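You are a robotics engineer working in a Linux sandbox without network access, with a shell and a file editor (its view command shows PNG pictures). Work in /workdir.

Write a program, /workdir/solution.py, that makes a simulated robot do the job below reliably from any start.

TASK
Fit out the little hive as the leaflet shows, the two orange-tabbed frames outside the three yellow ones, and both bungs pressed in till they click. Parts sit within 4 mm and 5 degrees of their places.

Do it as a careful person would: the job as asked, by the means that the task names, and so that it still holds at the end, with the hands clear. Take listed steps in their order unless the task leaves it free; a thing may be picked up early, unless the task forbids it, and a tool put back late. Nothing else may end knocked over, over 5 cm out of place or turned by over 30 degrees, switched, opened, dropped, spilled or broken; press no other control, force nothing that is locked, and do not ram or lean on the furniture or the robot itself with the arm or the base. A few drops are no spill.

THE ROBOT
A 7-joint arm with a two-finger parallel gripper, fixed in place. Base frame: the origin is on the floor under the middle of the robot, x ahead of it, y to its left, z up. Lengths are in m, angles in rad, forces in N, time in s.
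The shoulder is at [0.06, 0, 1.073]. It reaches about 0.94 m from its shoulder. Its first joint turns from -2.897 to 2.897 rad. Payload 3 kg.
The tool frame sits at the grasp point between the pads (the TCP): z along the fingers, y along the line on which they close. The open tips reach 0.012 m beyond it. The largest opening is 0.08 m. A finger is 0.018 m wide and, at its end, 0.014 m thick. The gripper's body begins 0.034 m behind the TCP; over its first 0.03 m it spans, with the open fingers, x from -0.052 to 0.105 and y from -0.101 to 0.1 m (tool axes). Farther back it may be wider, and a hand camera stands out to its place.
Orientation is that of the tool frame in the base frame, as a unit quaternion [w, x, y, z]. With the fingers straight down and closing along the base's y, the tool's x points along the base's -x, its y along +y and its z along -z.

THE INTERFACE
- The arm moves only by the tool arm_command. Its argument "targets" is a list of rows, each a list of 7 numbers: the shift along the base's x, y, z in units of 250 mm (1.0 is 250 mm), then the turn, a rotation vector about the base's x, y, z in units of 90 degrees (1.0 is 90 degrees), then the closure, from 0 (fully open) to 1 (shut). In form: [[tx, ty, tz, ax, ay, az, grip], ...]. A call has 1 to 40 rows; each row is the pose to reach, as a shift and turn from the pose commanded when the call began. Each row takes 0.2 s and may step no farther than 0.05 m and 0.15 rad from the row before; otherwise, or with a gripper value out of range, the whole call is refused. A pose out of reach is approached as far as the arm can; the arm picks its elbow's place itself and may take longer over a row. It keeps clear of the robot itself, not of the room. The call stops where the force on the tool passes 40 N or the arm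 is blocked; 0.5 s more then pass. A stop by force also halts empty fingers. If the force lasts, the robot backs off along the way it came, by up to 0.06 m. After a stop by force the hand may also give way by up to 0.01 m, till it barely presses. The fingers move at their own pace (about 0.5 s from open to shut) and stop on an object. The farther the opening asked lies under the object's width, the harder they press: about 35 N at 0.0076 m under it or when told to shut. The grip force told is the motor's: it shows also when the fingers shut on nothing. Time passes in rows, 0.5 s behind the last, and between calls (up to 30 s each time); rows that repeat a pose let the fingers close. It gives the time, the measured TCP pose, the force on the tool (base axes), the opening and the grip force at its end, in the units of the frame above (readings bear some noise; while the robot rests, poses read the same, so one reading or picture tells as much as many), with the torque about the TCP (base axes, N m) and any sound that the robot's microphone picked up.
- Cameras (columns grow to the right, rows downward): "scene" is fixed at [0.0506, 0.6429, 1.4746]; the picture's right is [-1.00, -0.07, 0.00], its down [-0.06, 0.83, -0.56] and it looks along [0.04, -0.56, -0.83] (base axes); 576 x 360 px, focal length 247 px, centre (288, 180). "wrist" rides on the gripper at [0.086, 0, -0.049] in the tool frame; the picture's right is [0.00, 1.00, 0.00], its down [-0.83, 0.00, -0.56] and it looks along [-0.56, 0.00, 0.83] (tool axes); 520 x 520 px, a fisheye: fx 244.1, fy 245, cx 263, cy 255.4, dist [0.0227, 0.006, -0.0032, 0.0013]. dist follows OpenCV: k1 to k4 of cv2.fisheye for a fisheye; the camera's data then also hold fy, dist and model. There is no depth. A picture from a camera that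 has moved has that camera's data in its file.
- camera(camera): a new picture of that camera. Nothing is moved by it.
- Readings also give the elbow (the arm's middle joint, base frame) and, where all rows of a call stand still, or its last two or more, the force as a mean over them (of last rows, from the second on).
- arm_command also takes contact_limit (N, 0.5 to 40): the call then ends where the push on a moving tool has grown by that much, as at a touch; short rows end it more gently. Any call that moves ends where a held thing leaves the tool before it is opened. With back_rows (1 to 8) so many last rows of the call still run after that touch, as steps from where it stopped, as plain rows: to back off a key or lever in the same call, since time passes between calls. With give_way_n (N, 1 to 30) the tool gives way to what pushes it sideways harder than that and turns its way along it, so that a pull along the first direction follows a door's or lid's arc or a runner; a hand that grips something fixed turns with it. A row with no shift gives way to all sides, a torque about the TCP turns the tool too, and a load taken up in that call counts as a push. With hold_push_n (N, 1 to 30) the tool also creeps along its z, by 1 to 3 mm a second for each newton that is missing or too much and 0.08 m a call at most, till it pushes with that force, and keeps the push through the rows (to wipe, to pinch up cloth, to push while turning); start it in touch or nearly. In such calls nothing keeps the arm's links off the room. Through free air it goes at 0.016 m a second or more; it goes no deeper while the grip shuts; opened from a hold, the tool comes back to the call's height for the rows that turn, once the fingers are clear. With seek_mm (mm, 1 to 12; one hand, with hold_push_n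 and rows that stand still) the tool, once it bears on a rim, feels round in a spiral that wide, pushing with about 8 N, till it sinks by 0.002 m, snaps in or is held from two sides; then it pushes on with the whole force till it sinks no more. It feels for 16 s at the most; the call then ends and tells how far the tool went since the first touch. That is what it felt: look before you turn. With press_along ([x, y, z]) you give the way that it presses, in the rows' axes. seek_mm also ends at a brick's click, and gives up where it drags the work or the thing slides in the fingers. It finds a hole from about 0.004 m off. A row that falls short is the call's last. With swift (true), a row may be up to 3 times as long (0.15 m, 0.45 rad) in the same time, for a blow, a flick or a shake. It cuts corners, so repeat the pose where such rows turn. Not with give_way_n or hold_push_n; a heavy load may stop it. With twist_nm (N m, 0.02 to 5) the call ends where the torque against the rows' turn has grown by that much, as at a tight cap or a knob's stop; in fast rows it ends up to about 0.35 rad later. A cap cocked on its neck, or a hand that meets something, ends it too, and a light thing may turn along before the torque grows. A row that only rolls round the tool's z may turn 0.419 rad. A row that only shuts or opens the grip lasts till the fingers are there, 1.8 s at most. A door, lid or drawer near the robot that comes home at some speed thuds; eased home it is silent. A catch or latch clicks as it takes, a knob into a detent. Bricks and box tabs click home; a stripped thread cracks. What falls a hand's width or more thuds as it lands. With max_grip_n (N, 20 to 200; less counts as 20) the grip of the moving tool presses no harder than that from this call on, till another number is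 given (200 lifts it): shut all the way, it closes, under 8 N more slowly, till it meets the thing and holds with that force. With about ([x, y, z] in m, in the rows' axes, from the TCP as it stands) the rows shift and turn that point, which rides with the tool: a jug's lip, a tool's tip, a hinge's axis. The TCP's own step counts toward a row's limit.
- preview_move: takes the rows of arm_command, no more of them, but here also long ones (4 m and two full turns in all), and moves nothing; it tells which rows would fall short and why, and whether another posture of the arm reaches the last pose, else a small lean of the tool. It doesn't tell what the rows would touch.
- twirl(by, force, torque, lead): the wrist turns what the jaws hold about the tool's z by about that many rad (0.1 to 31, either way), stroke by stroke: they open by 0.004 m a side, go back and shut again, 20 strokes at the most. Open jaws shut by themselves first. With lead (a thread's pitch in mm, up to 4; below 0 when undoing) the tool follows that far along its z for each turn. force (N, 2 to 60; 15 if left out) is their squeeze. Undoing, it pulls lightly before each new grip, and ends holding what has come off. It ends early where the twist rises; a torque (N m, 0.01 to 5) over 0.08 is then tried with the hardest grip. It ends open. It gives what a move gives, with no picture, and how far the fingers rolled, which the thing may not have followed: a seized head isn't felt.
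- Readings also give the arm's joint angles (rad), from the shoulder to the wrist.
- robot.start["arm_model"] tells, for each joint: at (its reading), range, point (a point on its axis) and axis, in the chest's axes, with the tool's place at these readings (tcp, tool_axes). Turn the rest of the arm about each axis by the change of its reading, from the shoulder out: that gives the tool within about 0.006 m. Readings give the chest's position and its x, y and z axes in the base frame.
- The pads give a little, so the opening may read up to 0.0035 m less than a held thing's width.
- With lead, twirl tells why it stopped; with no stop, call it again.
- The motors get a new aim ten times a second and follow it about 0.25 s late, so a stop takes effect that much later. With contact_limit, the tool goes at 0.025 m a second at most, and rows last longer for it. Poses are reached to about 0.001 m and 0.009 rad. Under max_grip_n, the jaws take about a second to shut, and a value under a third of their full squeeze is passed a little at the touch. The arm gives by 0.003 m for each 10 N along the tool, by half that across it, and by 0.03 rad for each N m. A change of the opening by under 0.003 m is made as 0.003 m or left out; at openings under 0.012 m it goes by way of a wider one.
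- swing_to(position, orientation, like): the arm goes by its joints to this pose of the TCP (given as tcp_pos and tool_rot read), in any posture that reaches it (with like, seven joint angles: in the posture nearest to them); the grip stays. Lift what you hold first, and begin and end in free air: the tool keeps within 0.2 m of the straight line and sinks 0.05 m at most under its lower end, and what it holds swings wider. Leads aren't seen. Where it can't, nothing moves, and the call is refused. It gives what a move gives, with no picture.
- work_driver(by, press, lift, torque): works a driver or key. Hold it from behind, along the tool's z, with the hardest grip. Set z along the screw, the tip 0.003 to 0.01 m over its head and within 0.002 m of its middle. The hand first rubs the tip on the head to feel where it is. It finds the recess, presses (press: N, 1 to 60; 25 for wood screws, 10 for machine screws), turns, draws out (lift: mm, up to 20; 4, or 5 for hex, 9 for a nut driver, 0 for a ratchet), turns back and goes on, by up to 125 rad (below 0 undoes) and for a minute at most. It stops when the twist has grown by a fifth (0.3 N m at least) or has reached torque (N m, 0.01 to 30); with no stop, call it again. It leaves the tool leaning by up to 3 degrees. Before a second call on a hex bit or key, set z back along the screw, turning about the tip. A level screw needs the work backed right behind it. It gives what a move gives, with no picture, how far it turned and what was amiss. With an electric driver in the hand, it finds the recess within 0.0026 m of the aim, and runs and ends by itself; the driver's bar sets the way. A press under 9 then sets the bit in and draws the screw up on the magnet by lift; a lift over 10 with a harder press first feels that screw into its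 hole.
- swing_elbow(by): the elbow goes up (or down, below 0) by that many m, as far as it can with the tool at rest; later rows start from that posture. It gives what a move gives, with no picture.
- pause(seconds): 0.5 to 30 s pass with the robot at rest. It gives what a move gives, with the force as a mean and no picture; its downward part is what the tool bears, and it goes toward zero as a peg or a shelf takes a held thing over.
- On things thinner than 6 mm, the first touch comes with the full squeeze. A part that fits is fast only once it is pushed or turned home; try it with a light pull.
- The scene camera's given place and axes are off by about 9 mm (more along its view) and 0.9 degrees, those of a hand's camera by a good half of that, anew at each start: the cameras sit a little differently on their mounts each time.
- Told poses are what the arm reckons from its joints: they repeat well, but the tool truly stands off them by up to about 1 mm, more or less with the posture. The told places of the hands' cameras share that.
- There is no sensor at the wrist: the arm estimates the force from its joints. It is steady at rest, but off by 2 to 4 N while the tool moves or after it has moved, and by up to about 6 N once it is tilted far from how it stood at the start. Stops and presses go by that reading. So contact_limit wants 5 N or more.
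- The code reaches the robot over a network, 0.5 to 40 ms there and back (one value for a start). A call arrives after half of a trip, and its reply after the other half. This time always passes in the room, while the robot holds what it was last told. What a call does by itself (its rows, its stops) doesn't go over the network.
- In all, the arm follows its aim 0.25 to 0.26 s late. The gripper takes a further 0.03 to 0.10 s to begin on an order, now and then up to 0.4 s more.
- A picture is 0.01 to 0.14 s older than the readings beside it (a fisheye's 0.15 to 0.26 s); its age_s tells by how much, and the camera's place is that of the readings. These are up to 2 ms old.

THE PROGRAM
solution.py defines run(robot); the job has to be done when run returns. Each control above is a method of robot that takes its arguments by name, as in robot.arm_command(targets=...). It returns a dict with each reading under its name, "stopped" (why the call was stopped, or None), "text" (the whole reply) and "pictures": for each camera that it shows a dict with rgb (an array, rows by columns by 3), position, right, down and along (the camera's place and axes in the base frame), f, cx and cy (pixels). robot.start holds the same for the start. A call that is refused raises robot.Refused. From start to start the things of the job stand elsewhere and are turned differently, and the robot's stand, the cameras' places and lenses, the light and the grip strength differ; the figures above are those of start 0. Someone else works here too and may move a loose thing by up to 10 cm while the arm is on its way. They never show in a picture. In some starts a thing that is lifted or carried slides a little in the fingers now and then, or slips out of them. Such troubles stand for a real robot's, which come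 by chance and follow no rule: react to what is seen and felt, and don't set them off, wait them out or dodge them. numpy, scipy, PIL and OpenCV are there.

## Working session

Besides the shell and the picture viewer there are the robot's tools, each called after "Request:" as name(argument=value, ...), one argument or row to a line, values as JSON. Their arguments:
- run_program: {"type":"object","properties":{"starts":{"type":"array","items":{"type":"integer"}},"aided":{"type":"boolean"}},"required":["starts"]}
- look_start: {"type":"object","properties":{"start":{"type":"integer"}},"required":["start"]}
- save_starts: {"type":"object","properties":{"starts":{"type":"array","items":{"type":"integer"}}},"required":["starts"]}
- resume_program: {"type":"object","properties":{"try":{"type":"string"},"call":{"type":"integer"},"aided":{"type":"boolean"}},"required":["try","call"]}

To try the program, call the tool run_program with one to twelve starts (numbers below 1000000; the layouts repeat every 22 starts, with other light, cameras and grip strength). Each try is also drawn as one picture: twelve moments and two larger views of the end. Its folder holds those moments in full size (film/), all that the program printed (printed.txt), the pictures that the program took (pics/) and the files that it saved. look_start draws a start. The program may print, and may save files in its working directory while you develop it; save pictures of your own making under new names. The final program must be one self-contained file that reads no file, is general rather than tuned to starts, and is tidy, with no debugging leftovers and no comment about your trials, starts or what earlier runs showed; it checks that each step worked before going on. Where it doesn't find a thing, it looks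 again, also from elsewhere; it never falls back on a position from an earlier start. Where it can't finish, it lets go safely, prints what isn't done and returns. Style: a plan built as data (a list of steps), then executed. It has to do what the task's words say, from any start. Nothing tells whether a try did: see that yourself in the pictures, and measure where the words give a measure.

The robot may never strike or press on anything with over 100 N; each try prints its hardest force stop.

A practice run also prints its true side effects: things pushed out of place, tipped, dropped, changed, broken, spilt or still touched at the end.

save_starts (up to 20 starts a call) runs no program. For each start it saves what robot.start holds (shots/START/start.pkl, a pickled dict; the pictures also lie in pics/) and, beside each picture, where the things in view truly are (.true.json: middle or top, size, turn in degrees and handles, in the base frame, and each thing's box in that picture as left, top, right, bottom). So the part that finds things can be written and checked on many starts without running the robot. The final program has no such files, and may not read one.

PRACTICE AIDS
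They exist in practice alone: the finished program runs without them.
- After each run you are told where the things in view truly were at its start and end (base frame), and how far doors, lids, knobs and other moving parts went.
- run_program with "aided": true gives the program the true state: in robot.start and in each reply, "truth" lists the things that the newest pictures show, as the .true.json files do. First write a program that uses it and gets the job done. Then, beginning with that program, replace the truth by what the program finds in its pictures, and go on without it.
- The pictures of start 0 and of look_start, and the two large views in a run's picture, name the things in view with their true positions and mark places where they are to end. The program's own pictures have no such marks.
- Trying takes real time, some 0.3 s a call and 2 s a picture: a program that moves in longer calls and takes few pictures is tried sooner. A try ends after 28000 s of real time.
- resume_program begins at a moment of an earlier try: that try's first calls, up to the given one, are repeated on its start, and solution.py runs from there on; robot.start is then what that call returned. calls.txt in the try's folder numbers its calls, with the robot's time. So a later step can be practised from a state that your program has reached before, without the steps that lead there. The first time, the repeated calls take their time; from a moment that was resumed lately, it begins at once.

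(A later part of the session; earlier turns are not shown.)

```bash
cd /workdir; cat runs/014*/log.txt | cut -c1-220
```

```text
hive [0.55, 0.51, 0.17, 0.16, 0.08]
crown board [0.83, 0.83, 0.31, 0.19, 0.18]
roof [0.71, 0.7, 0.33, 0.31, 0.2]
orange frame [0.34, 0.3, 0.22, 0.21, 0.18, 0.18, 0.15]
yellow frame [0.44, 0.42, 0.35, 0.21, 0.17, 0.16, 0.16, 0.11, 0.1]
grid [0.48, 0.37, 0.28, 0.27, 0.22]
feeder [0.51, 0.5, 0.5, 0.28, 0.24]
float [0.58, 0.58, 0.3, 0.13, 0.08]
bung [0.63, 0.63]
holder [0.56, 0.24, 0.23, 0.21, 0.17]
gate [0.7, 0.36, 0.26, 0.24, 0.23]
== orange frame in slot 1 35.2
  way orange frame True False 0.0 46.0 [778.68, 98.91, 763.97]
   confirm orange frame 0.66 0.82 [-1.4, 1.5, 0.0, 0.0, 0.0, 0.2]
   grip 29.8 26.9 [0.1, 0.2, 0.2, 0.2, 0.0, -0.2]
   in hand [0.44, 0.44] [-1.0, 0.2, 1.8, -0.5, -2.7, -0.2]
   confirm hive 0.74 0.86 [0.2, 0.5, 0.0, 0.0, 0.0, -0.1]
   left (0, 0) 0.79 [-5.1, 0.4, 6.2]
   confirm hive 0.68 0.93 [-0.1, 0.1, 0.0, 0.0, 0.0, -0.1]
   check 0.85 [-2.7, -0.3, -0.5, 0.3, 2.7, 0.8]
== orange frame in slot 5 92.8
  way orange frame True False 0.0 46.0 [662.62, 103.45, 763.97]
   confirm orange frame 0.59 0.77 [0.3, -0.5, 0.0, 0.0, 0.0, 0.0]
   grip 29.8 27.4 [-0.2, -0.1, -0.3, 0.4, 0.2, 0.1]
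   in hand [0.46, 0.44] [0.8, -0.2, 1.0, -0.4, -0.6, 0.0]
   confirm hive 0.67 0.82 [0.1, -0.3, 0.0, 0.0, 0.0, 0.0]
   stop: stopped in row 6: the force on the tool changed by as much as was asked; the commanded pose now lies on the row's line, as far along as the tool got [] [-0.6, 0.8, 2.6]
   left (0, 0) 1.71 [-0.6, 0.8, 2.6]
   confirm hive 0.59 0.79 [-0.2, 0.3, 0.0, 0.0, 0.0, 0.1]
   check 0.47 [0.5, -1.9, 0.9, -1.3, 0.1, -0.6]
== yellow frame in slot 2 144.1
  way yellow frame True False 0.0 46.0 [749.66, 99.53, 763.97]
   confirm yellow frame 0.51 0.75 [-0.5, 1.0, 0.0, 0.0, 0.0, 1.4]
   grip 29.4 26.2 [-0.1, -0.4, -0.1, -0.1, 0.1, 0.1]
   in hand [0.53, 0.5] [-0.1, 0.2, 1.8, -0.7, -2.8, 0.1]
   confirm hive 0.73 0.82 [-0.0, 0.1, 0.0, 0.0, 0.0, -0.0]
   stop: stopped in row 6: the force on the tool changed by as much as was asked; the commanded pose now lies on the row's line, as far along as the tool got [] [-4.0, 0.8, 2.7]
   left (0, 0) 0.35 [-4.0, 0.8, 2.7]
   confirm hive 0.69 0.78 [0.0, 0.0, 0.0, 0.0, 0.0, 0.0]
   check 0.74 [-2.0, -0.2, 0.2, 0.1, 1.6, 0.3]
== yellow frame in slot 3 183.0
  way yellow frame True False 0.0 46.0 [720.68, 100.7, 763.97]
   confirm yellow frame 0.55 0.64 [0.1, -0.4, 0.0, 0.0, 0.0, 0.0]
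   grip 29.4 27.1 [-0.4, 0.3, 0.3, 0.2, 0.3, 0.0]
   in hand [0.53, 0.53] [-0.0, -0.2, 1.7, -1.0, -2.7, -0.6]
   confirm hive 0.73 0.83 [-0.2, -0.3, 0.0, 0.0, 0.0, -0.1]
   stop: stopped in row 5: the force on the tool changed by as much as was asked; the commanded pose now lies on the row's line, as far along as the tool got [] [-2.2, 0.8, 4.2]
   left (0, 0) 0.82 [-2.2, 0.8, 4.2]
   confirm hive 0.72 0.79 [0.3, 0.5, 0.0, 0.0, 0.0, 0.0]
   check 0.69 [-2.0, -1.0, 1.1, -0.9, 1.3, -0.7]
== yellow frame in slot 4 234.3
  way yellow frame True False 0.0 46.0 [691.64, 101.74, 763.97]
   confirm yellow frame 0.65 0.67 [-0.3, 1.6, 0.0, 0.0, 0.0, 0.4]
   grip 29.4 27.3 [0.5, -0.1, 0.1, -0.2, -0.1, -0.2]
   in hand [0.55, 0.55] [-0.2, -0.6, 0.9, -0.2, -0.3, 0.2]
   confirm hive 0.69 0.8 [0.1, -0.4, 0.0, 0.0, 0.0, 0.0]
   left (0, 0) 0.73 [-2.4, 0.6, 7.2]
   confirm hive 0.68 0.84 [-0.2, 0.5, 0.0, 0.0, 0.0, -0.0]
   check 0.68 [-1.5, -0.7, 1.0, -0.7, 0.8, 0.1]
== grid beside the frames 285.6
  way grid True False 0.0 46.0 [638.26, 104.04, 757.97]
   confirm grid 0.55 0.79 [-0.2, -2.4, 0.0, 0.0, 0.0, 0.3]
   grip 29.6 26.9 [-0.0, 0.3, 0.1, 0.2, 0.0, -0.1]
   in hand [0.62, 0.63] [-0.2, 0.5, 1.8, -1.0, -0.7, -1.0]
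   confirm hive 0.63 0.77 [0.2, -0.4, 0.0, 0.0, 0.0, -0.1]
   stop: stopped in row 8: the force on the tool changed by as much as was asked; the commanded pose now lies on the row's line, as far along as the tool got [] [-1.0, -0.3, 3.4]
   left (0, 0) 0.64 [-1.0, -0.3, 3.4]
   confirm hive 0.63 0.79 [-0.3, 0.3, 0.0, 0.0, 0.0, -0.0]
   check 0.7 [-0.9, -0.9, 0.4, -0.3, 1.1, -0.6]
== feeder behind the grid 337.6
  way feeder True False 0.0 40.0 [602.86, 105.95, 806.97]
   confirm feeder 0.69 0.94 [-0.2, -0.0, 0.0, 0.0, 0.0, -0.1]
   grip 23.4 27.3 [0.4, 0.0, -0.3, 0.0, 0.0, 0.1]
   in hand [0.71, 0.71] [0.3, -0.1, 1.2, 0.0, -0.1, -0.2]
   confirm hive 0.69 0.95 [0.4, -0.9, 0.0, 0.0, 0.0, 0.1]
   stop: stopped in row 24: the force on the tool changed by as much as was asked; the commanded pose now lies on the row's line, as far along as the tool got [] [-2.3, 0.9, 4.0]
   left (0, 0) -0.12 [-2.3, 0.9, 4.0]
   confirm hive 0.61 0.89 [1.6, 0.3, 0.0, 0.0, 0.0, -0.1]
   check 0.66 [-0.1, 0.3, 0.3, -0.3, 0.2, 0.1]
== float in the feeder 374.0
  way float True False 15.0 28.0 [600.92, 106.6, 809.97]
   confirm float 0.6 0.82 [0.4, 0.2, 0.0, 0.0, 0.0, 0.1]
   grip 11.0 27.1 [0.4, 0.1, 0.1, -0.4, 0.1, -0.0]
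   in hand [0.69, 0.69] [-2.3, 1.0, 0.9, -0.3, 1.9, -0.1]
   confirm feeder 0.51 0.77 [-0.3, 0.2, 0.0, 0.0, 0.0, 0.2]
   stop: stopped in row 22: the force on the tool changed by as much as was asked; the commanded pose now lies on the row's line, as far along as the tool got [] [-0.6, 0.8, 3.4]
   left (0, 0) 1.95 [-0.6, 0.8, 3.4]
   confirm feeder 0.55 0.82 [-0.7, 0.4, 0.0, 0.0, 0.0, -0.1]
   check 0.68 [-0.3, -0.1, -0.1, -0.2, 0.9, 0.1]
== gate in front of the entrance 419.6
  way gate False False 15.0 67.0 [490.87, 312.93, 743.5]
   confirm gate 0.72 0.95 [-0.4, 0.0, 0.6, 0.0, -0.1, -0.0]
   grip 50.6 27.0 [-0.1, 0.3, 0.6, -0.4, 0.2, -0.2]
   in hand [0.75, 0.77] [-2.1, 0.4, 0.0, 1.0, -0.6, 0.2]
   put down -0.9
   confirm gate 0.72 0.94 [0.6, -0.5, 1.0, 0.0, 0.1, 0.1]
  way gate True False 56.0 31.0 [687.16, 172.88, 771.47]
   confirm gate 0.72 0.93 [0.7, -0.0, 0.0, 0.0, 0.4, 0.2]
   grip 15.7 26.7 [0.0, -0.4, 0.2, -0.3, -0.2, -0.1]
   in hand [0.73, 0.72] [-0.7, 0.2, -0.2, 0.9, 0.7, -0.5]
   confirm hive 0.65 0.88 [0.2, 0.7, 0.0, 0.0, 0.0, 0.0]
   stop: stopped in row 7: the force on the tool changed by as much as was asked; the commanded pose now lies on the row's line, as far along as the tool got [] [-1.7, -0.3, 3.2]
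   left (0, 0) 98.74 [-1.7, -0.3, 3.2]
   in hand [0.74, 0.74] [-0.4, 0.3, 0.2, -0.0, 1.0, 0.3]
   confirm hive 0.67 0.89 [0.2, -0.3, 0.0, 0.0, 0.0, -0.0]
   left (0, 0) 0.03 [-1.1, 2.2, 1.1]
   confirm hive 0.67 0.8 [-1.1, 0.3, 0.0, 0.0, 0.0, -0.1]
   check 0.58 [0.4, -0.3, -3.2, 1.0, 1.1, 0.2]
  TROUBLE the gate does not sit in its place
   confirm gate 0.55 0.85 [0.2, -0.1, 0.0, -0.0, 0.0, 0.0]
  way gate True False 6.14 31.0 [688.03, 172.17, 753.97]
   confirm gate 0.0 0.0 [0.0, 0.0, 0.0, 0.0, -0.0, -0.0]
  TROUBLE the gate is not where it was
   confirm gate 0.57 0.84 [0.2, -0.1, 0.0, 0.0, -0.0, -0.3]
  way gate True False 6.14 31.0 [688.03, 172.17, 753.97]
   confirm gate 0.0 0.0 [0.0, 0.0, 0.0, 0.0, -0.0, -0.0]
  TROUBLE the gate is not where it was
   confirm gate 0.57 0.87 [-0.2, 0.1, -0.0, -0.0, 0.0, 0.2]
  way gate True False 6.14 31.0 [688.03, 172.17, 753.97]
   confirm gate 0.0 0.0 [0.0, 0.0, 0.0, 0.0, 0.0, 0.0]
  TROUBLE the gate is not where it was
   confirm gate 0.52 0.8 [0.1, 0.2, -0.0, 0.0, -0.0, -0.4]
  way gate True False 6.15 31.0 [688.03, 172.17, 753.97]
   confirm gate 0.0 0.0 [0.0, 0.0, 0.0, -0.0, 0.0, 0.0]
  TROUBLE the gate is not where it was
   confirm gate 0.59 0.85 [0.0, -0.0, 0.0, -0.0, 0.0, 0.3]
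  way gate True False 6.16 31.0 [688.03, 172.17, 753.97]
   confirm gate 0.0 0.0 [0.0, 0.0, 0.0, -0.0, -0.0, -0.0]
  TROUBLE the gate is not where it was
   confirm gate 0.54 0.82 [-0.1, 0.2, -0.0, 0.0, -0.0, -0.4]
  way gate True False 11.12 31.0 [688.03, 172.17, 753.97]
   confirm gate 0.0 0.0 [0.0, 0.0, 0.0, -0.0, -0.0, -0.0]
  TROUBLE the gate is not where it was
   confirm gate 0.57 0.84 [-0.0, -0.2, 0.0, -0.0, 0.0, 0.1]
  way gate True False 6.29 31.0 [688.03, 172.17, 753.97]
   confirm gate 0.0 0.0 [0.0, 0.0, 0.0, 0.0, -0.0, -0.0]
  TROUBLE the gate is not where it was
   confirm gate 0.54 0.83 [0.1, 0.2, -0.0, -0.0, 0.0, 0.2]
```

```bash
cd /workdir && sed -n 20,48p runs/014*/calls.txt | cut -c1-150; ls -la --time-style=full-iso runs/014*/pics | awk '{print $7,$9}' | grep png | sed -n '1,4p;12,20p'; ls runs/014*/pics/*wrist.png | wc -l
```

```text
20 60.0 s camera
21 61.0 s arm_command
22 63.1 s arm_command
23 66.2 s arm_command
24 67.8 s arm_command
25 73.1 s arm_command
26 73.1 s camera
27 74.3 s arm_command
28 75.2 s arm_command
29 76.1 s arm_command
30 78.4 s arm_command
31 86.9 s arm_command
32 88.4 s arm_command
33 90.4 s arm_command
34 91.7 s arm_command
35 92.8 s arm_command
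36 92.8 s camera
37 101.7 s arm_command
38 103.6 s arm_command
39 103.6 s camera
40 104.6 s arm_command
41 105.5 s arm_command
42 106.4 s arm_command
43 108.5 s arm_command
44 111.6 s arm_command
45 113.1 s arm_command
46 121.6 s arm_command
47 124.8 s arm_command
48 124.8 s camera
00:00:00.000000000 000_scene.png
00:00:00.000000000 000_wrist.png
00:00:00.000000000 002_wrist.png
00:00:00.000000000 005_wrist.png
00:00:00.000000000 026_wrist.png
00:00:00.000000000 034_wrist.png
00:00:00.000000000 047_wrist.png
00:00:00.000000000 051_wrist.png
00:00:00.000000000 062_wrist.png
00:00:00.000000000 074_wrist.png
00:00:00.000000000 077_wrist.png
00:00:00.000000000 086_wrist.png
00:00:00.000000000 098_wrist.png
56
```

View /workdir/runs/014_start4/film.png

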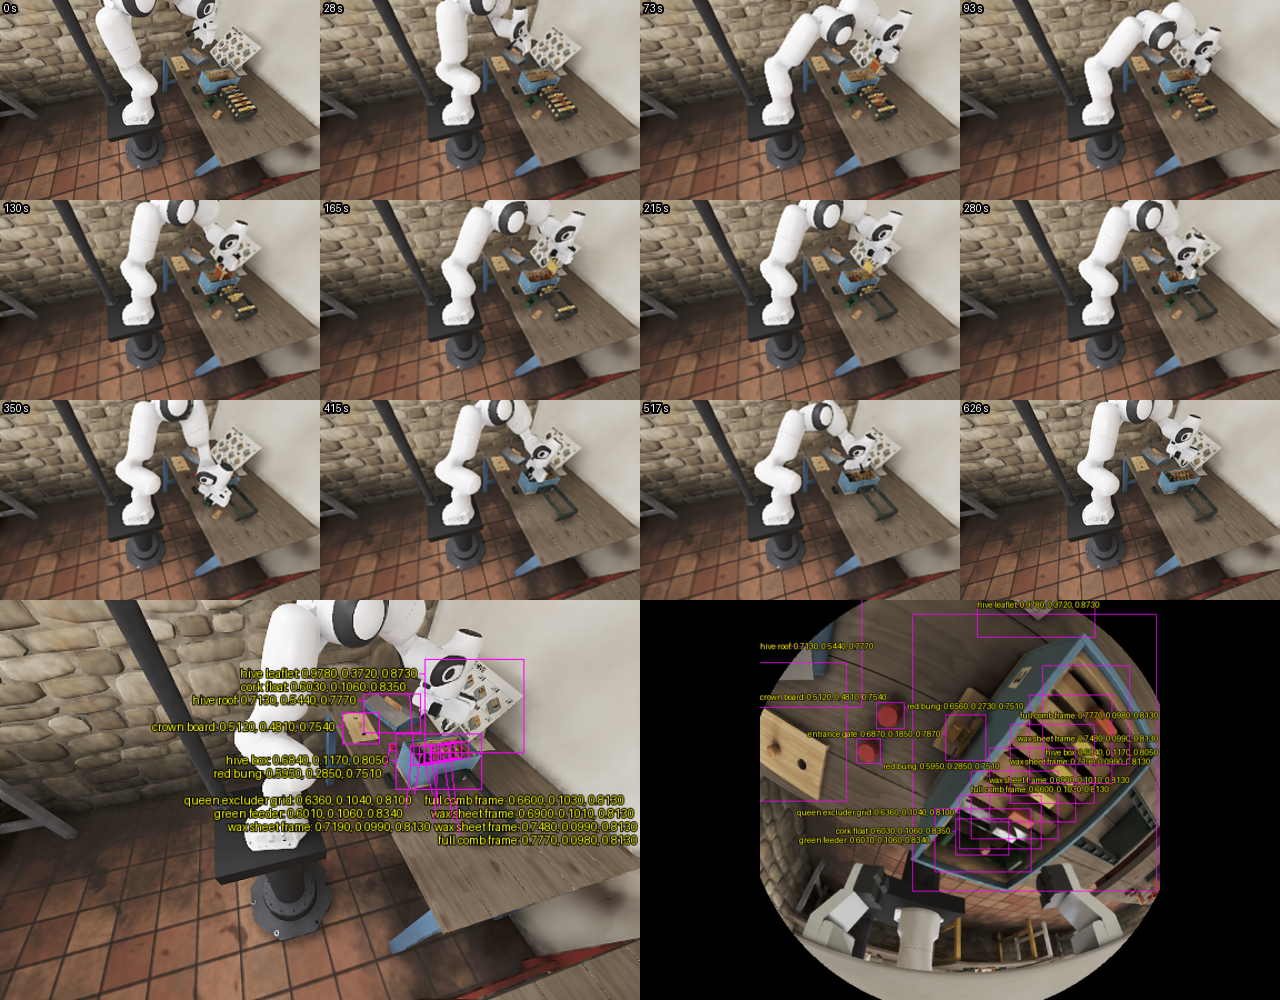

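```bash
cd /workdir; wc -l src/*.py; ls dev runs; cat src/a_geometry.py src/b_models.py
```

```text
  177 src/a_geometry.py
  161 src/b_models.py
  252 src/c_vision.py
  106 src/d_search.py
  159 src/e_arm.py
  278 src/f_bench.py
  224 src/g_planner.py
  198 src/h_job.py
   53 src/i_plan.py
 1608 total
dev:
ba.py
base.py
build.py
cal006.npy
geo.py
kin.py
lay.py
lib.py
m.png
m2.png
meas.py
mont.py
mounts.pkl
mounts12.pkl
plan_lay.py
survey_old.py
t_cal.py
t_col.py
t_find.py
t_mod.py
t_plan.py
t_route.py
t_stock.py

runs:
002_start1
004_start4
005_start4
006_start4
007_start4
008_start4
009_start0
009_start1
009_start10
009_start11
009_start2
009_start3
009_start5
009_start6
009_start7
009_start8
009_start9
010_start4
011_start0
012_start1
012_start11
012_start12
012_start16
012_start20
012_start21
012_start7
012_start8
013_start4
014_start4
"""Fit out the little hive as its leaflet shows.

The hand camera is calibrated on the spot, and every thing is found by fitting
a model of its edges to the pictures.  Grips are chosen by checking reach and
clearance against those models.  The job itself is the list PLAN near the end.
"""
import copy
import itertools
from dataclasses import dataclass, field

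import cv2
import numpy as np
from scipy.optimize import least_squares
from scipy.spatial import ConvexHull, cKDTree
from scipy.spatial.transform import Rotation

MM = 0.001
DEG = np.pi / 180
def log(*a): print(*[np.round(np.array(x, float), 2).tolist() if isinstance(x, (float, np.floating, np.ndarray)) else x for x in a], file=open("log.txt", "a"), flush=True) #DEV
def off(a, b): return np.r_[(inv(a) @ b)[:3, 3] / MM, rotvec(inv(a) @ b) / DEG].round(1) #DEV


# ---------------------------------------------------------------- poses

def shift(x=0.0, y=0.0, z=0.0):
    pose = np.eye(4)
    pose[:3, 3] = x, y, z
    return pose


def at(x, y, z):
    """A shift given in mm."""
    return shift(x * MM, y * MM, z * MM)


def turn(x=0.0, y=0.0, z=0.0):
    """The pose that turns by this rotation vector."""
    pose = np.eye(4)
    pose[:3, :3] = cv2.Rodrigues(np.array([x, y, z], float))[0]
    return pose


def inv(pose):
    out = np.eye(4)
    out[:3, :3] = pose[:3, :3].T
    out[:3, 3] = -pose[:3, 3] @ pose[:3, :3]
    return out


def apply(pose, points):
    return points @ pose[:3, :3].T + pose[:3, 3]


def rotvec(pose):
    return Rotation.from_matrix(pose[:3, :3]).as_rotvec()


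def heading(pose, axis=0):
    return np.arctan2(pose[1, axis], pose[0, axis])


def wrap(angle):
    return (angle + np.pi) % (2 * np.pi) - np.pi


def unit(vectors):
    return vectors / (np.linalg.norm(vectors, axis=-1, keepdims=True) + 1e-12)


def apart(a, b):
    """Distance and angle between two poses."""
    return np.linalg.norm(a[:3, 3] - b[:3, 3]), np.linalg.norm(rotvec(inv(a) @ b))


# ---------------------------------------------------------------- shapes

def box(colour, x, y, z):
    """A convex piece.  Sizes are in mm; a single number is a half width."""
    spans = [(-s, s) if np.isscalar(s) else s for s in (x, y, z)]
    return colour, np.array(list(itertools.product(*spans)), float)


def prism(colour, axis, span, outline):
    """An outline in the other two axes, drawn out along one axis."""
    return colour, np.array([np.insert(np.array(p, float), axis, s) for s in span for p in outline])


def rod(colour, radius, z, x=0.0, bevel=0.0):
    rings = {(radius - bevel, z[0]), (radius, z[0] + bevel), (radius, z[1] - bevel), (radius - bevel, z[1])}
    return colour, np.array([(x + r * np.cos(a), r * np.sin(a), h)
                             for r, h in sorted(rings) for a in np.arange(24) * 15 * DEG])


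def mirrored(axis, *pieces):
    sign = np.where(np.arange(3) == axis, -1, 1)
    return [*pieces, *[(colour, corners * sign) for colour, corners in pieces]]


class Shape:
    """A rigid thing made of convex pieces, with points along its edges and on its faces."""

    def __init__(self, pieces, pitch=3.0):
        self.colours = np.array([colour for colour, _ in pieces])
        self.pieces = [corners * MM for _, corners in pieces]
        self.corners = np.vstack(self.pieces)
        self.low, self.high = self.corners.min(0), self.corners.max(0)
        self.middle = (self.low + self.high) / 2
        self.radius = np.linalg.norm(self.corners - self.middle, axis=1).max()
        hulls = [ConvexHull(corners) for corners in self.pieces]
        planes = [np.unique(hull.equations.round(7), axis=0) for hull in hulls]
        self.planes = np.vstack(planes)
        self.first = np.cumsum([0] + [len(p) for p in planes[:-1]])
        self._sample_edges(hulls, pitch * MM)
        self._sample_faces(hulls, pitch * MM)

    def _sample_edges(self, hulls, pitch):
        rows = []
        for owner, hull in enumerate(hulls):
            for i, j in ((i, j) for i, near in enumerate(hull.neighbors) for j in near if j > i):
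                one, two = hull.equations[i, :3], hull.equations[j, :3]
                if one @ two < 0.9999:
                    a, b = hull.points[np.intersect1d(hull.simplices[i], hull.simplices[j])]
                    count = max(1, round(np.linalg.norm(b - a) / pitch))
                    rows += [np.r_[a + (b - a) * (k + 0.5) / count, unit(b - a), one, two, owner]
                             for k in range(count)]
        rows = np.array(rows)
        points, one, two = rows[:, :3], rows[:, 6:9], rows[:, 9:12]
        own = self.colours[rows[:, 12].astype(int)]
        beyond = [self.colour_at(points + 0.15 * MM * way) for way in (one - two, two - one, one + two)]
        seam = ((beyond[0] == own) & (beyond[1] == "") | (beyond[1] == own) & (beyond[0] == "")) & (beyond[2] == "")
        buried = (beyond[0] != "") & (beyond[1] != "") & (beyond[2] != "")
        keep = ~seam & ~buried
        self.edge, self.tangent, self.one, self.two = points[keep], rows[keep, 3:6], one[keep], two[keep]
        self.smooth = (self.one * self.two).sum(1) > 0.95
        self.outline = np.vstack([self.corners, self.edge])

    def _sample_faces(self, hulls, pitch):
        random = np.random.default_rng(0)
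        points, normals, colours = [], [], []
        for colour, hull in zip(self.colours, hulls):
            for (a, b, c), plane in zip(hull.points[hull.simplices], hull.equations):
                area = np.linalg.norm(np.cross(b - a, c - a)) / 2
                weights = random.dirichlet((1.5, 1.5, 1.5), int(area / (1.6 * pitch) ** 2 + random.random()))
                points += list(weights @ (a, b, c))
                normals += [plane[:3]] * len(weights)
                colours += [colour] * len(weights)
        points, normals = np.array(points), np.array(normals)
        keep = self.distance(points + 0.15 * MM * normals) > 0
        self.face, self.normal, self.face_colour = points[keep], normals[keep], np.array(colours)[keep]

    def _gaps(self, points):
        return np.maximum.reduceat(points @ self.planes[:, :3].T + self.planes[:, 3], self.first, axis=1)

    def distance(self, points):
        """How far the points lie outside, at the least; below zero inside."""
        return self._gaps(points).min(1)

    def colour_at(self, points):
        gaps = self._gaps(points)
        return np.where(gaps.min(1) < 0, self.colours[gaps.argmin(1)], "")

    def hides(self, eye, points, grow=-0.05 * MM):
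        """Which of the points can't be seen from the eye."""
        rays = points - eye
        nearest = np.clip(rays @ (self.middle - eye) / (rays * rays).sum(1), 0, 1)
        close = np.linalg.norm(eye + nearest[:, None] * rays - self.middle, axis=1) < self.radius + grow + MM
        hidden = np.zeros(len(points), bool)
        if close.any():
            outside = (self.planes[:, :3] @ eye + self.planes[:, 3] - grow).astype(np.float32)
            rate = (rays[close] @ self.planes[:, :3].T + 1e-12).astype(np.float32)
            crossing = -outside / rate
            enters = np.maximum.reduceat(np.where(rate < 0, crossing, 0), self.first, axis=1)
            leaves = np.minimum.reduceat(np.where(rate > 0, crossing, 1), self.first, axis=1)
            hidden[close] = (np.maximum(enters, 0) < np.minimum(leaves, 1)).any(1)
        return hidden


# ---------------------------------------------------------------- the hand and the kit

PALM = Shape([
    ("hand", np.array([(a * x, b * y, z) for x, y, z in ((18, 96, -34), (22, 101, -42), (32, 101, -106))
                       for a in (-1, 1) for b in (-1, 1)], float)),
    box("hand", (-53, -20), 18, (-82, -45.5)),
    prism("hand", 1, (-14, 14), [(86, -47), (106, -59), (94, -79), (28, -106), (25, -90)]),
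    prism("hand", 2, (-150, -106), [(-48, 48), (20, 102), (48, 48), (48, -48), (-50, -85), (-85, -50)]),
    box("hand", 62, 62, (-270, -150))], pitch=6)
FINGER = Shape([
    box("hand", 9, (0, 14), (-6, 12)),
    prism("hand", 0, (-10.5, 10.5), [(3, -6), (14, -6), (26, -22), (26, -34), (3, -34)])], pitch=3)

SPACERS = ((-110, -104), (-82, -75), (-53, -46), (-24, -17), (5, 12), (34, 41), (55, 60), (106, 110))
FRONT_PIECES = [box("wood", 45, (-102, -70), (2, 14)), box("white", (-93, -67), (-70.5, -70), (52, 80))]
HIVE_FRONT = Shape(FRONT_PIECES)
HIVE_BLOCK = Shape([box("blue", 123, 69, (0, 130))], pitch=20)
HIVE = Shape([
    box("wood", 124, 70, (0, 14)), *FRONT_PIECES,
    *mirrored(0, box("blue", (118, 124), 70, (14, 131)), box("wood", (110, 118), 64, (14, 122)),
              box("metal", (26.5, 33), (-75.5, -70), (14, 50)),
              box("metal", (20, 33), (-78.5, -75.5), (14, 46))),
    *mirrored(1, box("blue", 118, (64, 70), (14, 131)), box("wood", 110, (59, 64), (14, 122)),
              box("wood", 110, (50, 59), (14, 94)),
              *[prism("wood", 1, (50, 59), [(a, 94), (a, 101), ((a + b) / 2, 105.5), (b, 101), (b, 94)])
                for a, b in SPACERS])], pitch=4)


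def frame_shape(tab):
    return Shape([box("wood", 10, 58, (70, 80)), box(tab, 5, 15, (80, 94)),
                  *mirrored(1, box("wood", 8, (41, 49), (0, 70))), box("wood", 8, 41, (0, 6)),
                  box("wax", 2, 41, (6, 70))])


GRID = Shape([box("grey", 6, 58, (76, 86)), box("grey", 5, 15, (86, 100)), box("grid", 2.5, 49, (0, 76))])
FEEDER = Shape([
    box("green", 19, 44, (0, 3)),
    *mirrored(0, box("green", (19, 22), 47, (0, 38))),
    *mirrored(1, box("green", 19, (44, 47), (0, 38)), box("green", 22, (47, 58), (27, 38)),
              box("green", 12, (44, 50), (38, 52)))])
FLOAT = Shape([box("cork", 17, 42, (0, 12)), rod("cork", 6, (10, 46), bevel=1.2)], pitch=2.5)
GATE = Shape([
    box("gold", 25.5, (-4, 0), (9, 50)),
    *[box("gold", (x - 2.5, x + 2.5), (-4, 0), (0, 9)) for x in (-23, -11.5, 0, 11.5, 23)],
    box("gold", 7.5, (-24, -4), (36, 50)), box("gold", 7.5, (-24, -14), (50, 66))], pitch=2)
CROWN = Shape([box("pine", 117, 63, (0, 8)), rod("cork", 12, (6, 29), bevel=2),
               *[rod("hole", 11, (7.9, 8.2), x) for x in (-70, 70)]], pitch=4)
BUNG = Shape([rod("red", 10, (0, 7)), rod("red", 15, (7, 23), bevel=1.6)], pitch=2)
ROOF = Shape([
    *mirrored(0, box("blue", (126, 132), 78, (0, 30))), *mirrored(1, box("blue", 126, (72, 78), (0, 30))),
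    prism("blue", 0, (-132, 132), [(-78, 30), (78, 30), (0, 51)]),
    *mirrored(1, prism("slate", 0, (-135, 135), [(0, 52), (0, 55), (85, 32.5), (85, 29.5)])),
    box("cork", 60, 7, (53, 74))], pitch=4)
RACK = Shape([
    *mirrored(1, box("dark", 64, (112, 120), (0, 86))),
    *mirrored(0, box("dark", (60, 64), 112, (63, 86)), box("dark", (51, 60), 112, (63, 80)),
              *[box("dark", (51, 60), (y - 4, y + 4), (80, 86)) for y in range(-76, 77, 38)])], pitch=4)
HOLDER = Shape([box("dark", 16, 35, (0, 6)), *mirrored(0, box("dark", (2.75, 12), 35, (6, 26)))], pitch=2.5)


def resting(shape, *turned):
    """The pose in which the shape, turned so, stands on the level z = 0 with its middle over the origin."""
    pose = turn(*(np.array(turned or (0, 0, 0)) * DEG))
    middle = apply(pose, shape.middle)
    return shift(-middle[0], -middle[1], -apply(pose, shape.corners)[:, 2].min()) @ pose


@dataclass(eq=False)
class Grip:
    """Where the tool is in a thing's frame, how wide the thing is there, and how little the grip is liked.

    A grip that isn't square to the thing's faces will do for dragging only.
    """
    pose: np.ndarray
    width: float
    cost: float
    square: bool = True


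def pinch(centre, azimuth, width, cost=0.0, backs=(0, 3), leans=range(-180, 180, 15)):
    """The grips that close on this spot along a level line: from all round that line, camera to either side."""
    line = at(*centre) @ turn(z=(azimuth - 90) * DEG)
    return [Grip(line @ turn(y=np.pi + lean * DEG) @ turn(z=side) @ shift(z=-back * MM), width * MM, cost + 0.06 * back)
            for lean in leans for side in (0, np.pi) for back in backs]


def roof_drags():
    """Grips on the roof's handle, rolled over its farther top edge.  They reach where square grips don't."""
    grips = []
    for x, side, roll, lean in itertools.product((0, -48, 48), (-1, 1), (0, 8, 15, 22, 30), range(-40, 41, 10)):
        bite = 14 - 0.28 * roll
        width = (14 + bite * np.sin(roll * DEG)) / np.cos(roll * DEG)
        tip = 9 * abs(np.sin(lean * DEG)) + 12 * np.cos(lean * DEG)
        edge = at(x, 7 * side, 74) @ turn(x=side * roll * DEG)
        grips += [Grip(edge @ grip.pose, grip.width, 0.5 + abs(x) / 150 + roll / 15, square=False)
                  for grip in pinch((0, -side * width / 2, tip - bite), 90, width, 0, (0,), (lean,))]
    return grips


@dataclass
class Kind:
    """A sort of thing.

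    colours: what it is told by.  rests: how it usually stands.  fallen: how else it may lie.
    twins: the turns that leave it looking the same.
    """
    shape: Shape
    colours: tuple
    rests: list
    grips: list = field(default_factory=list)
    fallen: list = field(default_factory=list)
    twins: list = field(default_factory=lambda: [np.eye(4), turn(z=np.pi)])
    round: bool = False

    def same(self, a, b, distance, angle):
        """Whether two poses are alike, twins aside."""
        if np.linalg.norm(apply(a, self.shape.middle) - apply(b, self.shape.middle)) > distance:
            return False
        if self.round:
            return a[:3, 2] @ b[:3, 2] > np.cos(angle)
        return any(np.trace(a[:3, :3].T @ (b @ twin)[:3, :3]) > 1 + 2 * np.cos(angle) for twin in self.twins)


def frame_kind(shape, colours):
    top = shape.high[2] / MM
    return Kind(shape, colours, [shift(z=(104 - top) * MM)], pinch((0, 0, top - 1.3), 90, 30),
                [resting(shape, 0, 90, 0)])


KINDS = {
    "hive": Kind(HIVE, ("blue",), [resting(HIVE)], twins=[np.eye(4)],
                 grips=[g for y in (-64.5, 64.5) for g in pinch((0, y, 120), 90, 11, 0, (0,), (-15, 0, 15))]),
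    "rack": Kind(RACK, ("dark",), [resting(RACK)]),
    "holder": Kind(HOLDER, ("dark",), [resting(HOLDER)]),
    "orange frame": frame_kind(frame_shape("orange"), ("orange", "wood")),
    "yellow frame": frame_kind(frame_shape("yellow"), ("yellow", "wood")),
    "grid": frame_kind(GRID, ("grey",)),
    "feeder": Kind(FEEDER, ("green",), [resting(FEEDER)],
                   pinch((0, 45.5, 51), 0, 24) + pinch((0, -45.5, 51), 0, 24) + pinch((0, 0, 28), 0, 44),
                   [resting(FEEDER, 0, 90, 0), resting(FEEDER, 180, 0, 0)]),
    "float": Kind(FLOAT, ("cork",), [resting(FLOAT)],
                  [g for azimuth in (0, 45, 90, 135) for g in pinch((0, 0, 39), azimuth, 12, 0.2 * (azimuth != 90), (0, 4, 9))],
                  [resting(FLOAT, 0, 90, 0), resting(FLOAT, 0, 108, 0)]),
    "gate": Kind(GATE, ("gold",), [resting(GATE, a, 0, 0) for a in (90, 61)], fallen=[resting(GATE, -90, 0, 0)],
                 twins=[np.eye(4)],
                 grips=pinch((0, -19, 62), 0, 15, 0, (0, 3, 6), range(-60, 100, 5))
                 + pinch((0, -11, 61.5), 0, 15, 0.3, (0,), (-105, -90, -75))
                 + [g for z in (40, 30, 18) for g in pinch((0, -2, z), 0, 51, (40 - z) / 50, (0, 4))]
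                 + [Grip(at(0, 0, 25) @ turn(x=-np.pi / 2) @ g.pose, g.width, g.cost) for g in pinch((0, 0, 0), 90, 50, 0.6)]),
    "crown board": Kind(CROWN, ("pine",), [resting(CROWN)],
                        [g for azimuth in (0, 45, 90, 135)
                         for g in pinch((0, 0, 22), azimuth, 24, 0.3 * (azimuth != 0), leans=range(-45, 46, 15))]),
    "bung": Kind(BUNG, ("red",), [resting(BUNG)],
                 [g for azimuth in range(0, 180, 20) for g in pinch((0, 0, 20), azimuth, 30, 0, (0, 2.5))],
                 [resting(BUNG, 90, 0, 0), resting(BUNG, 180, 0, 0)],
                 [turn(z=a * DEG) for a in range(0, 360, 45)], round=True),
    "roof": Kind(ROOF, ("slate", "cork"), [resting(ROOF)],
                 pinch((0, 0, 68), 90, 14, 0, (0, 2), range(-20, 21, 10)) + roof_drags()),
}
```

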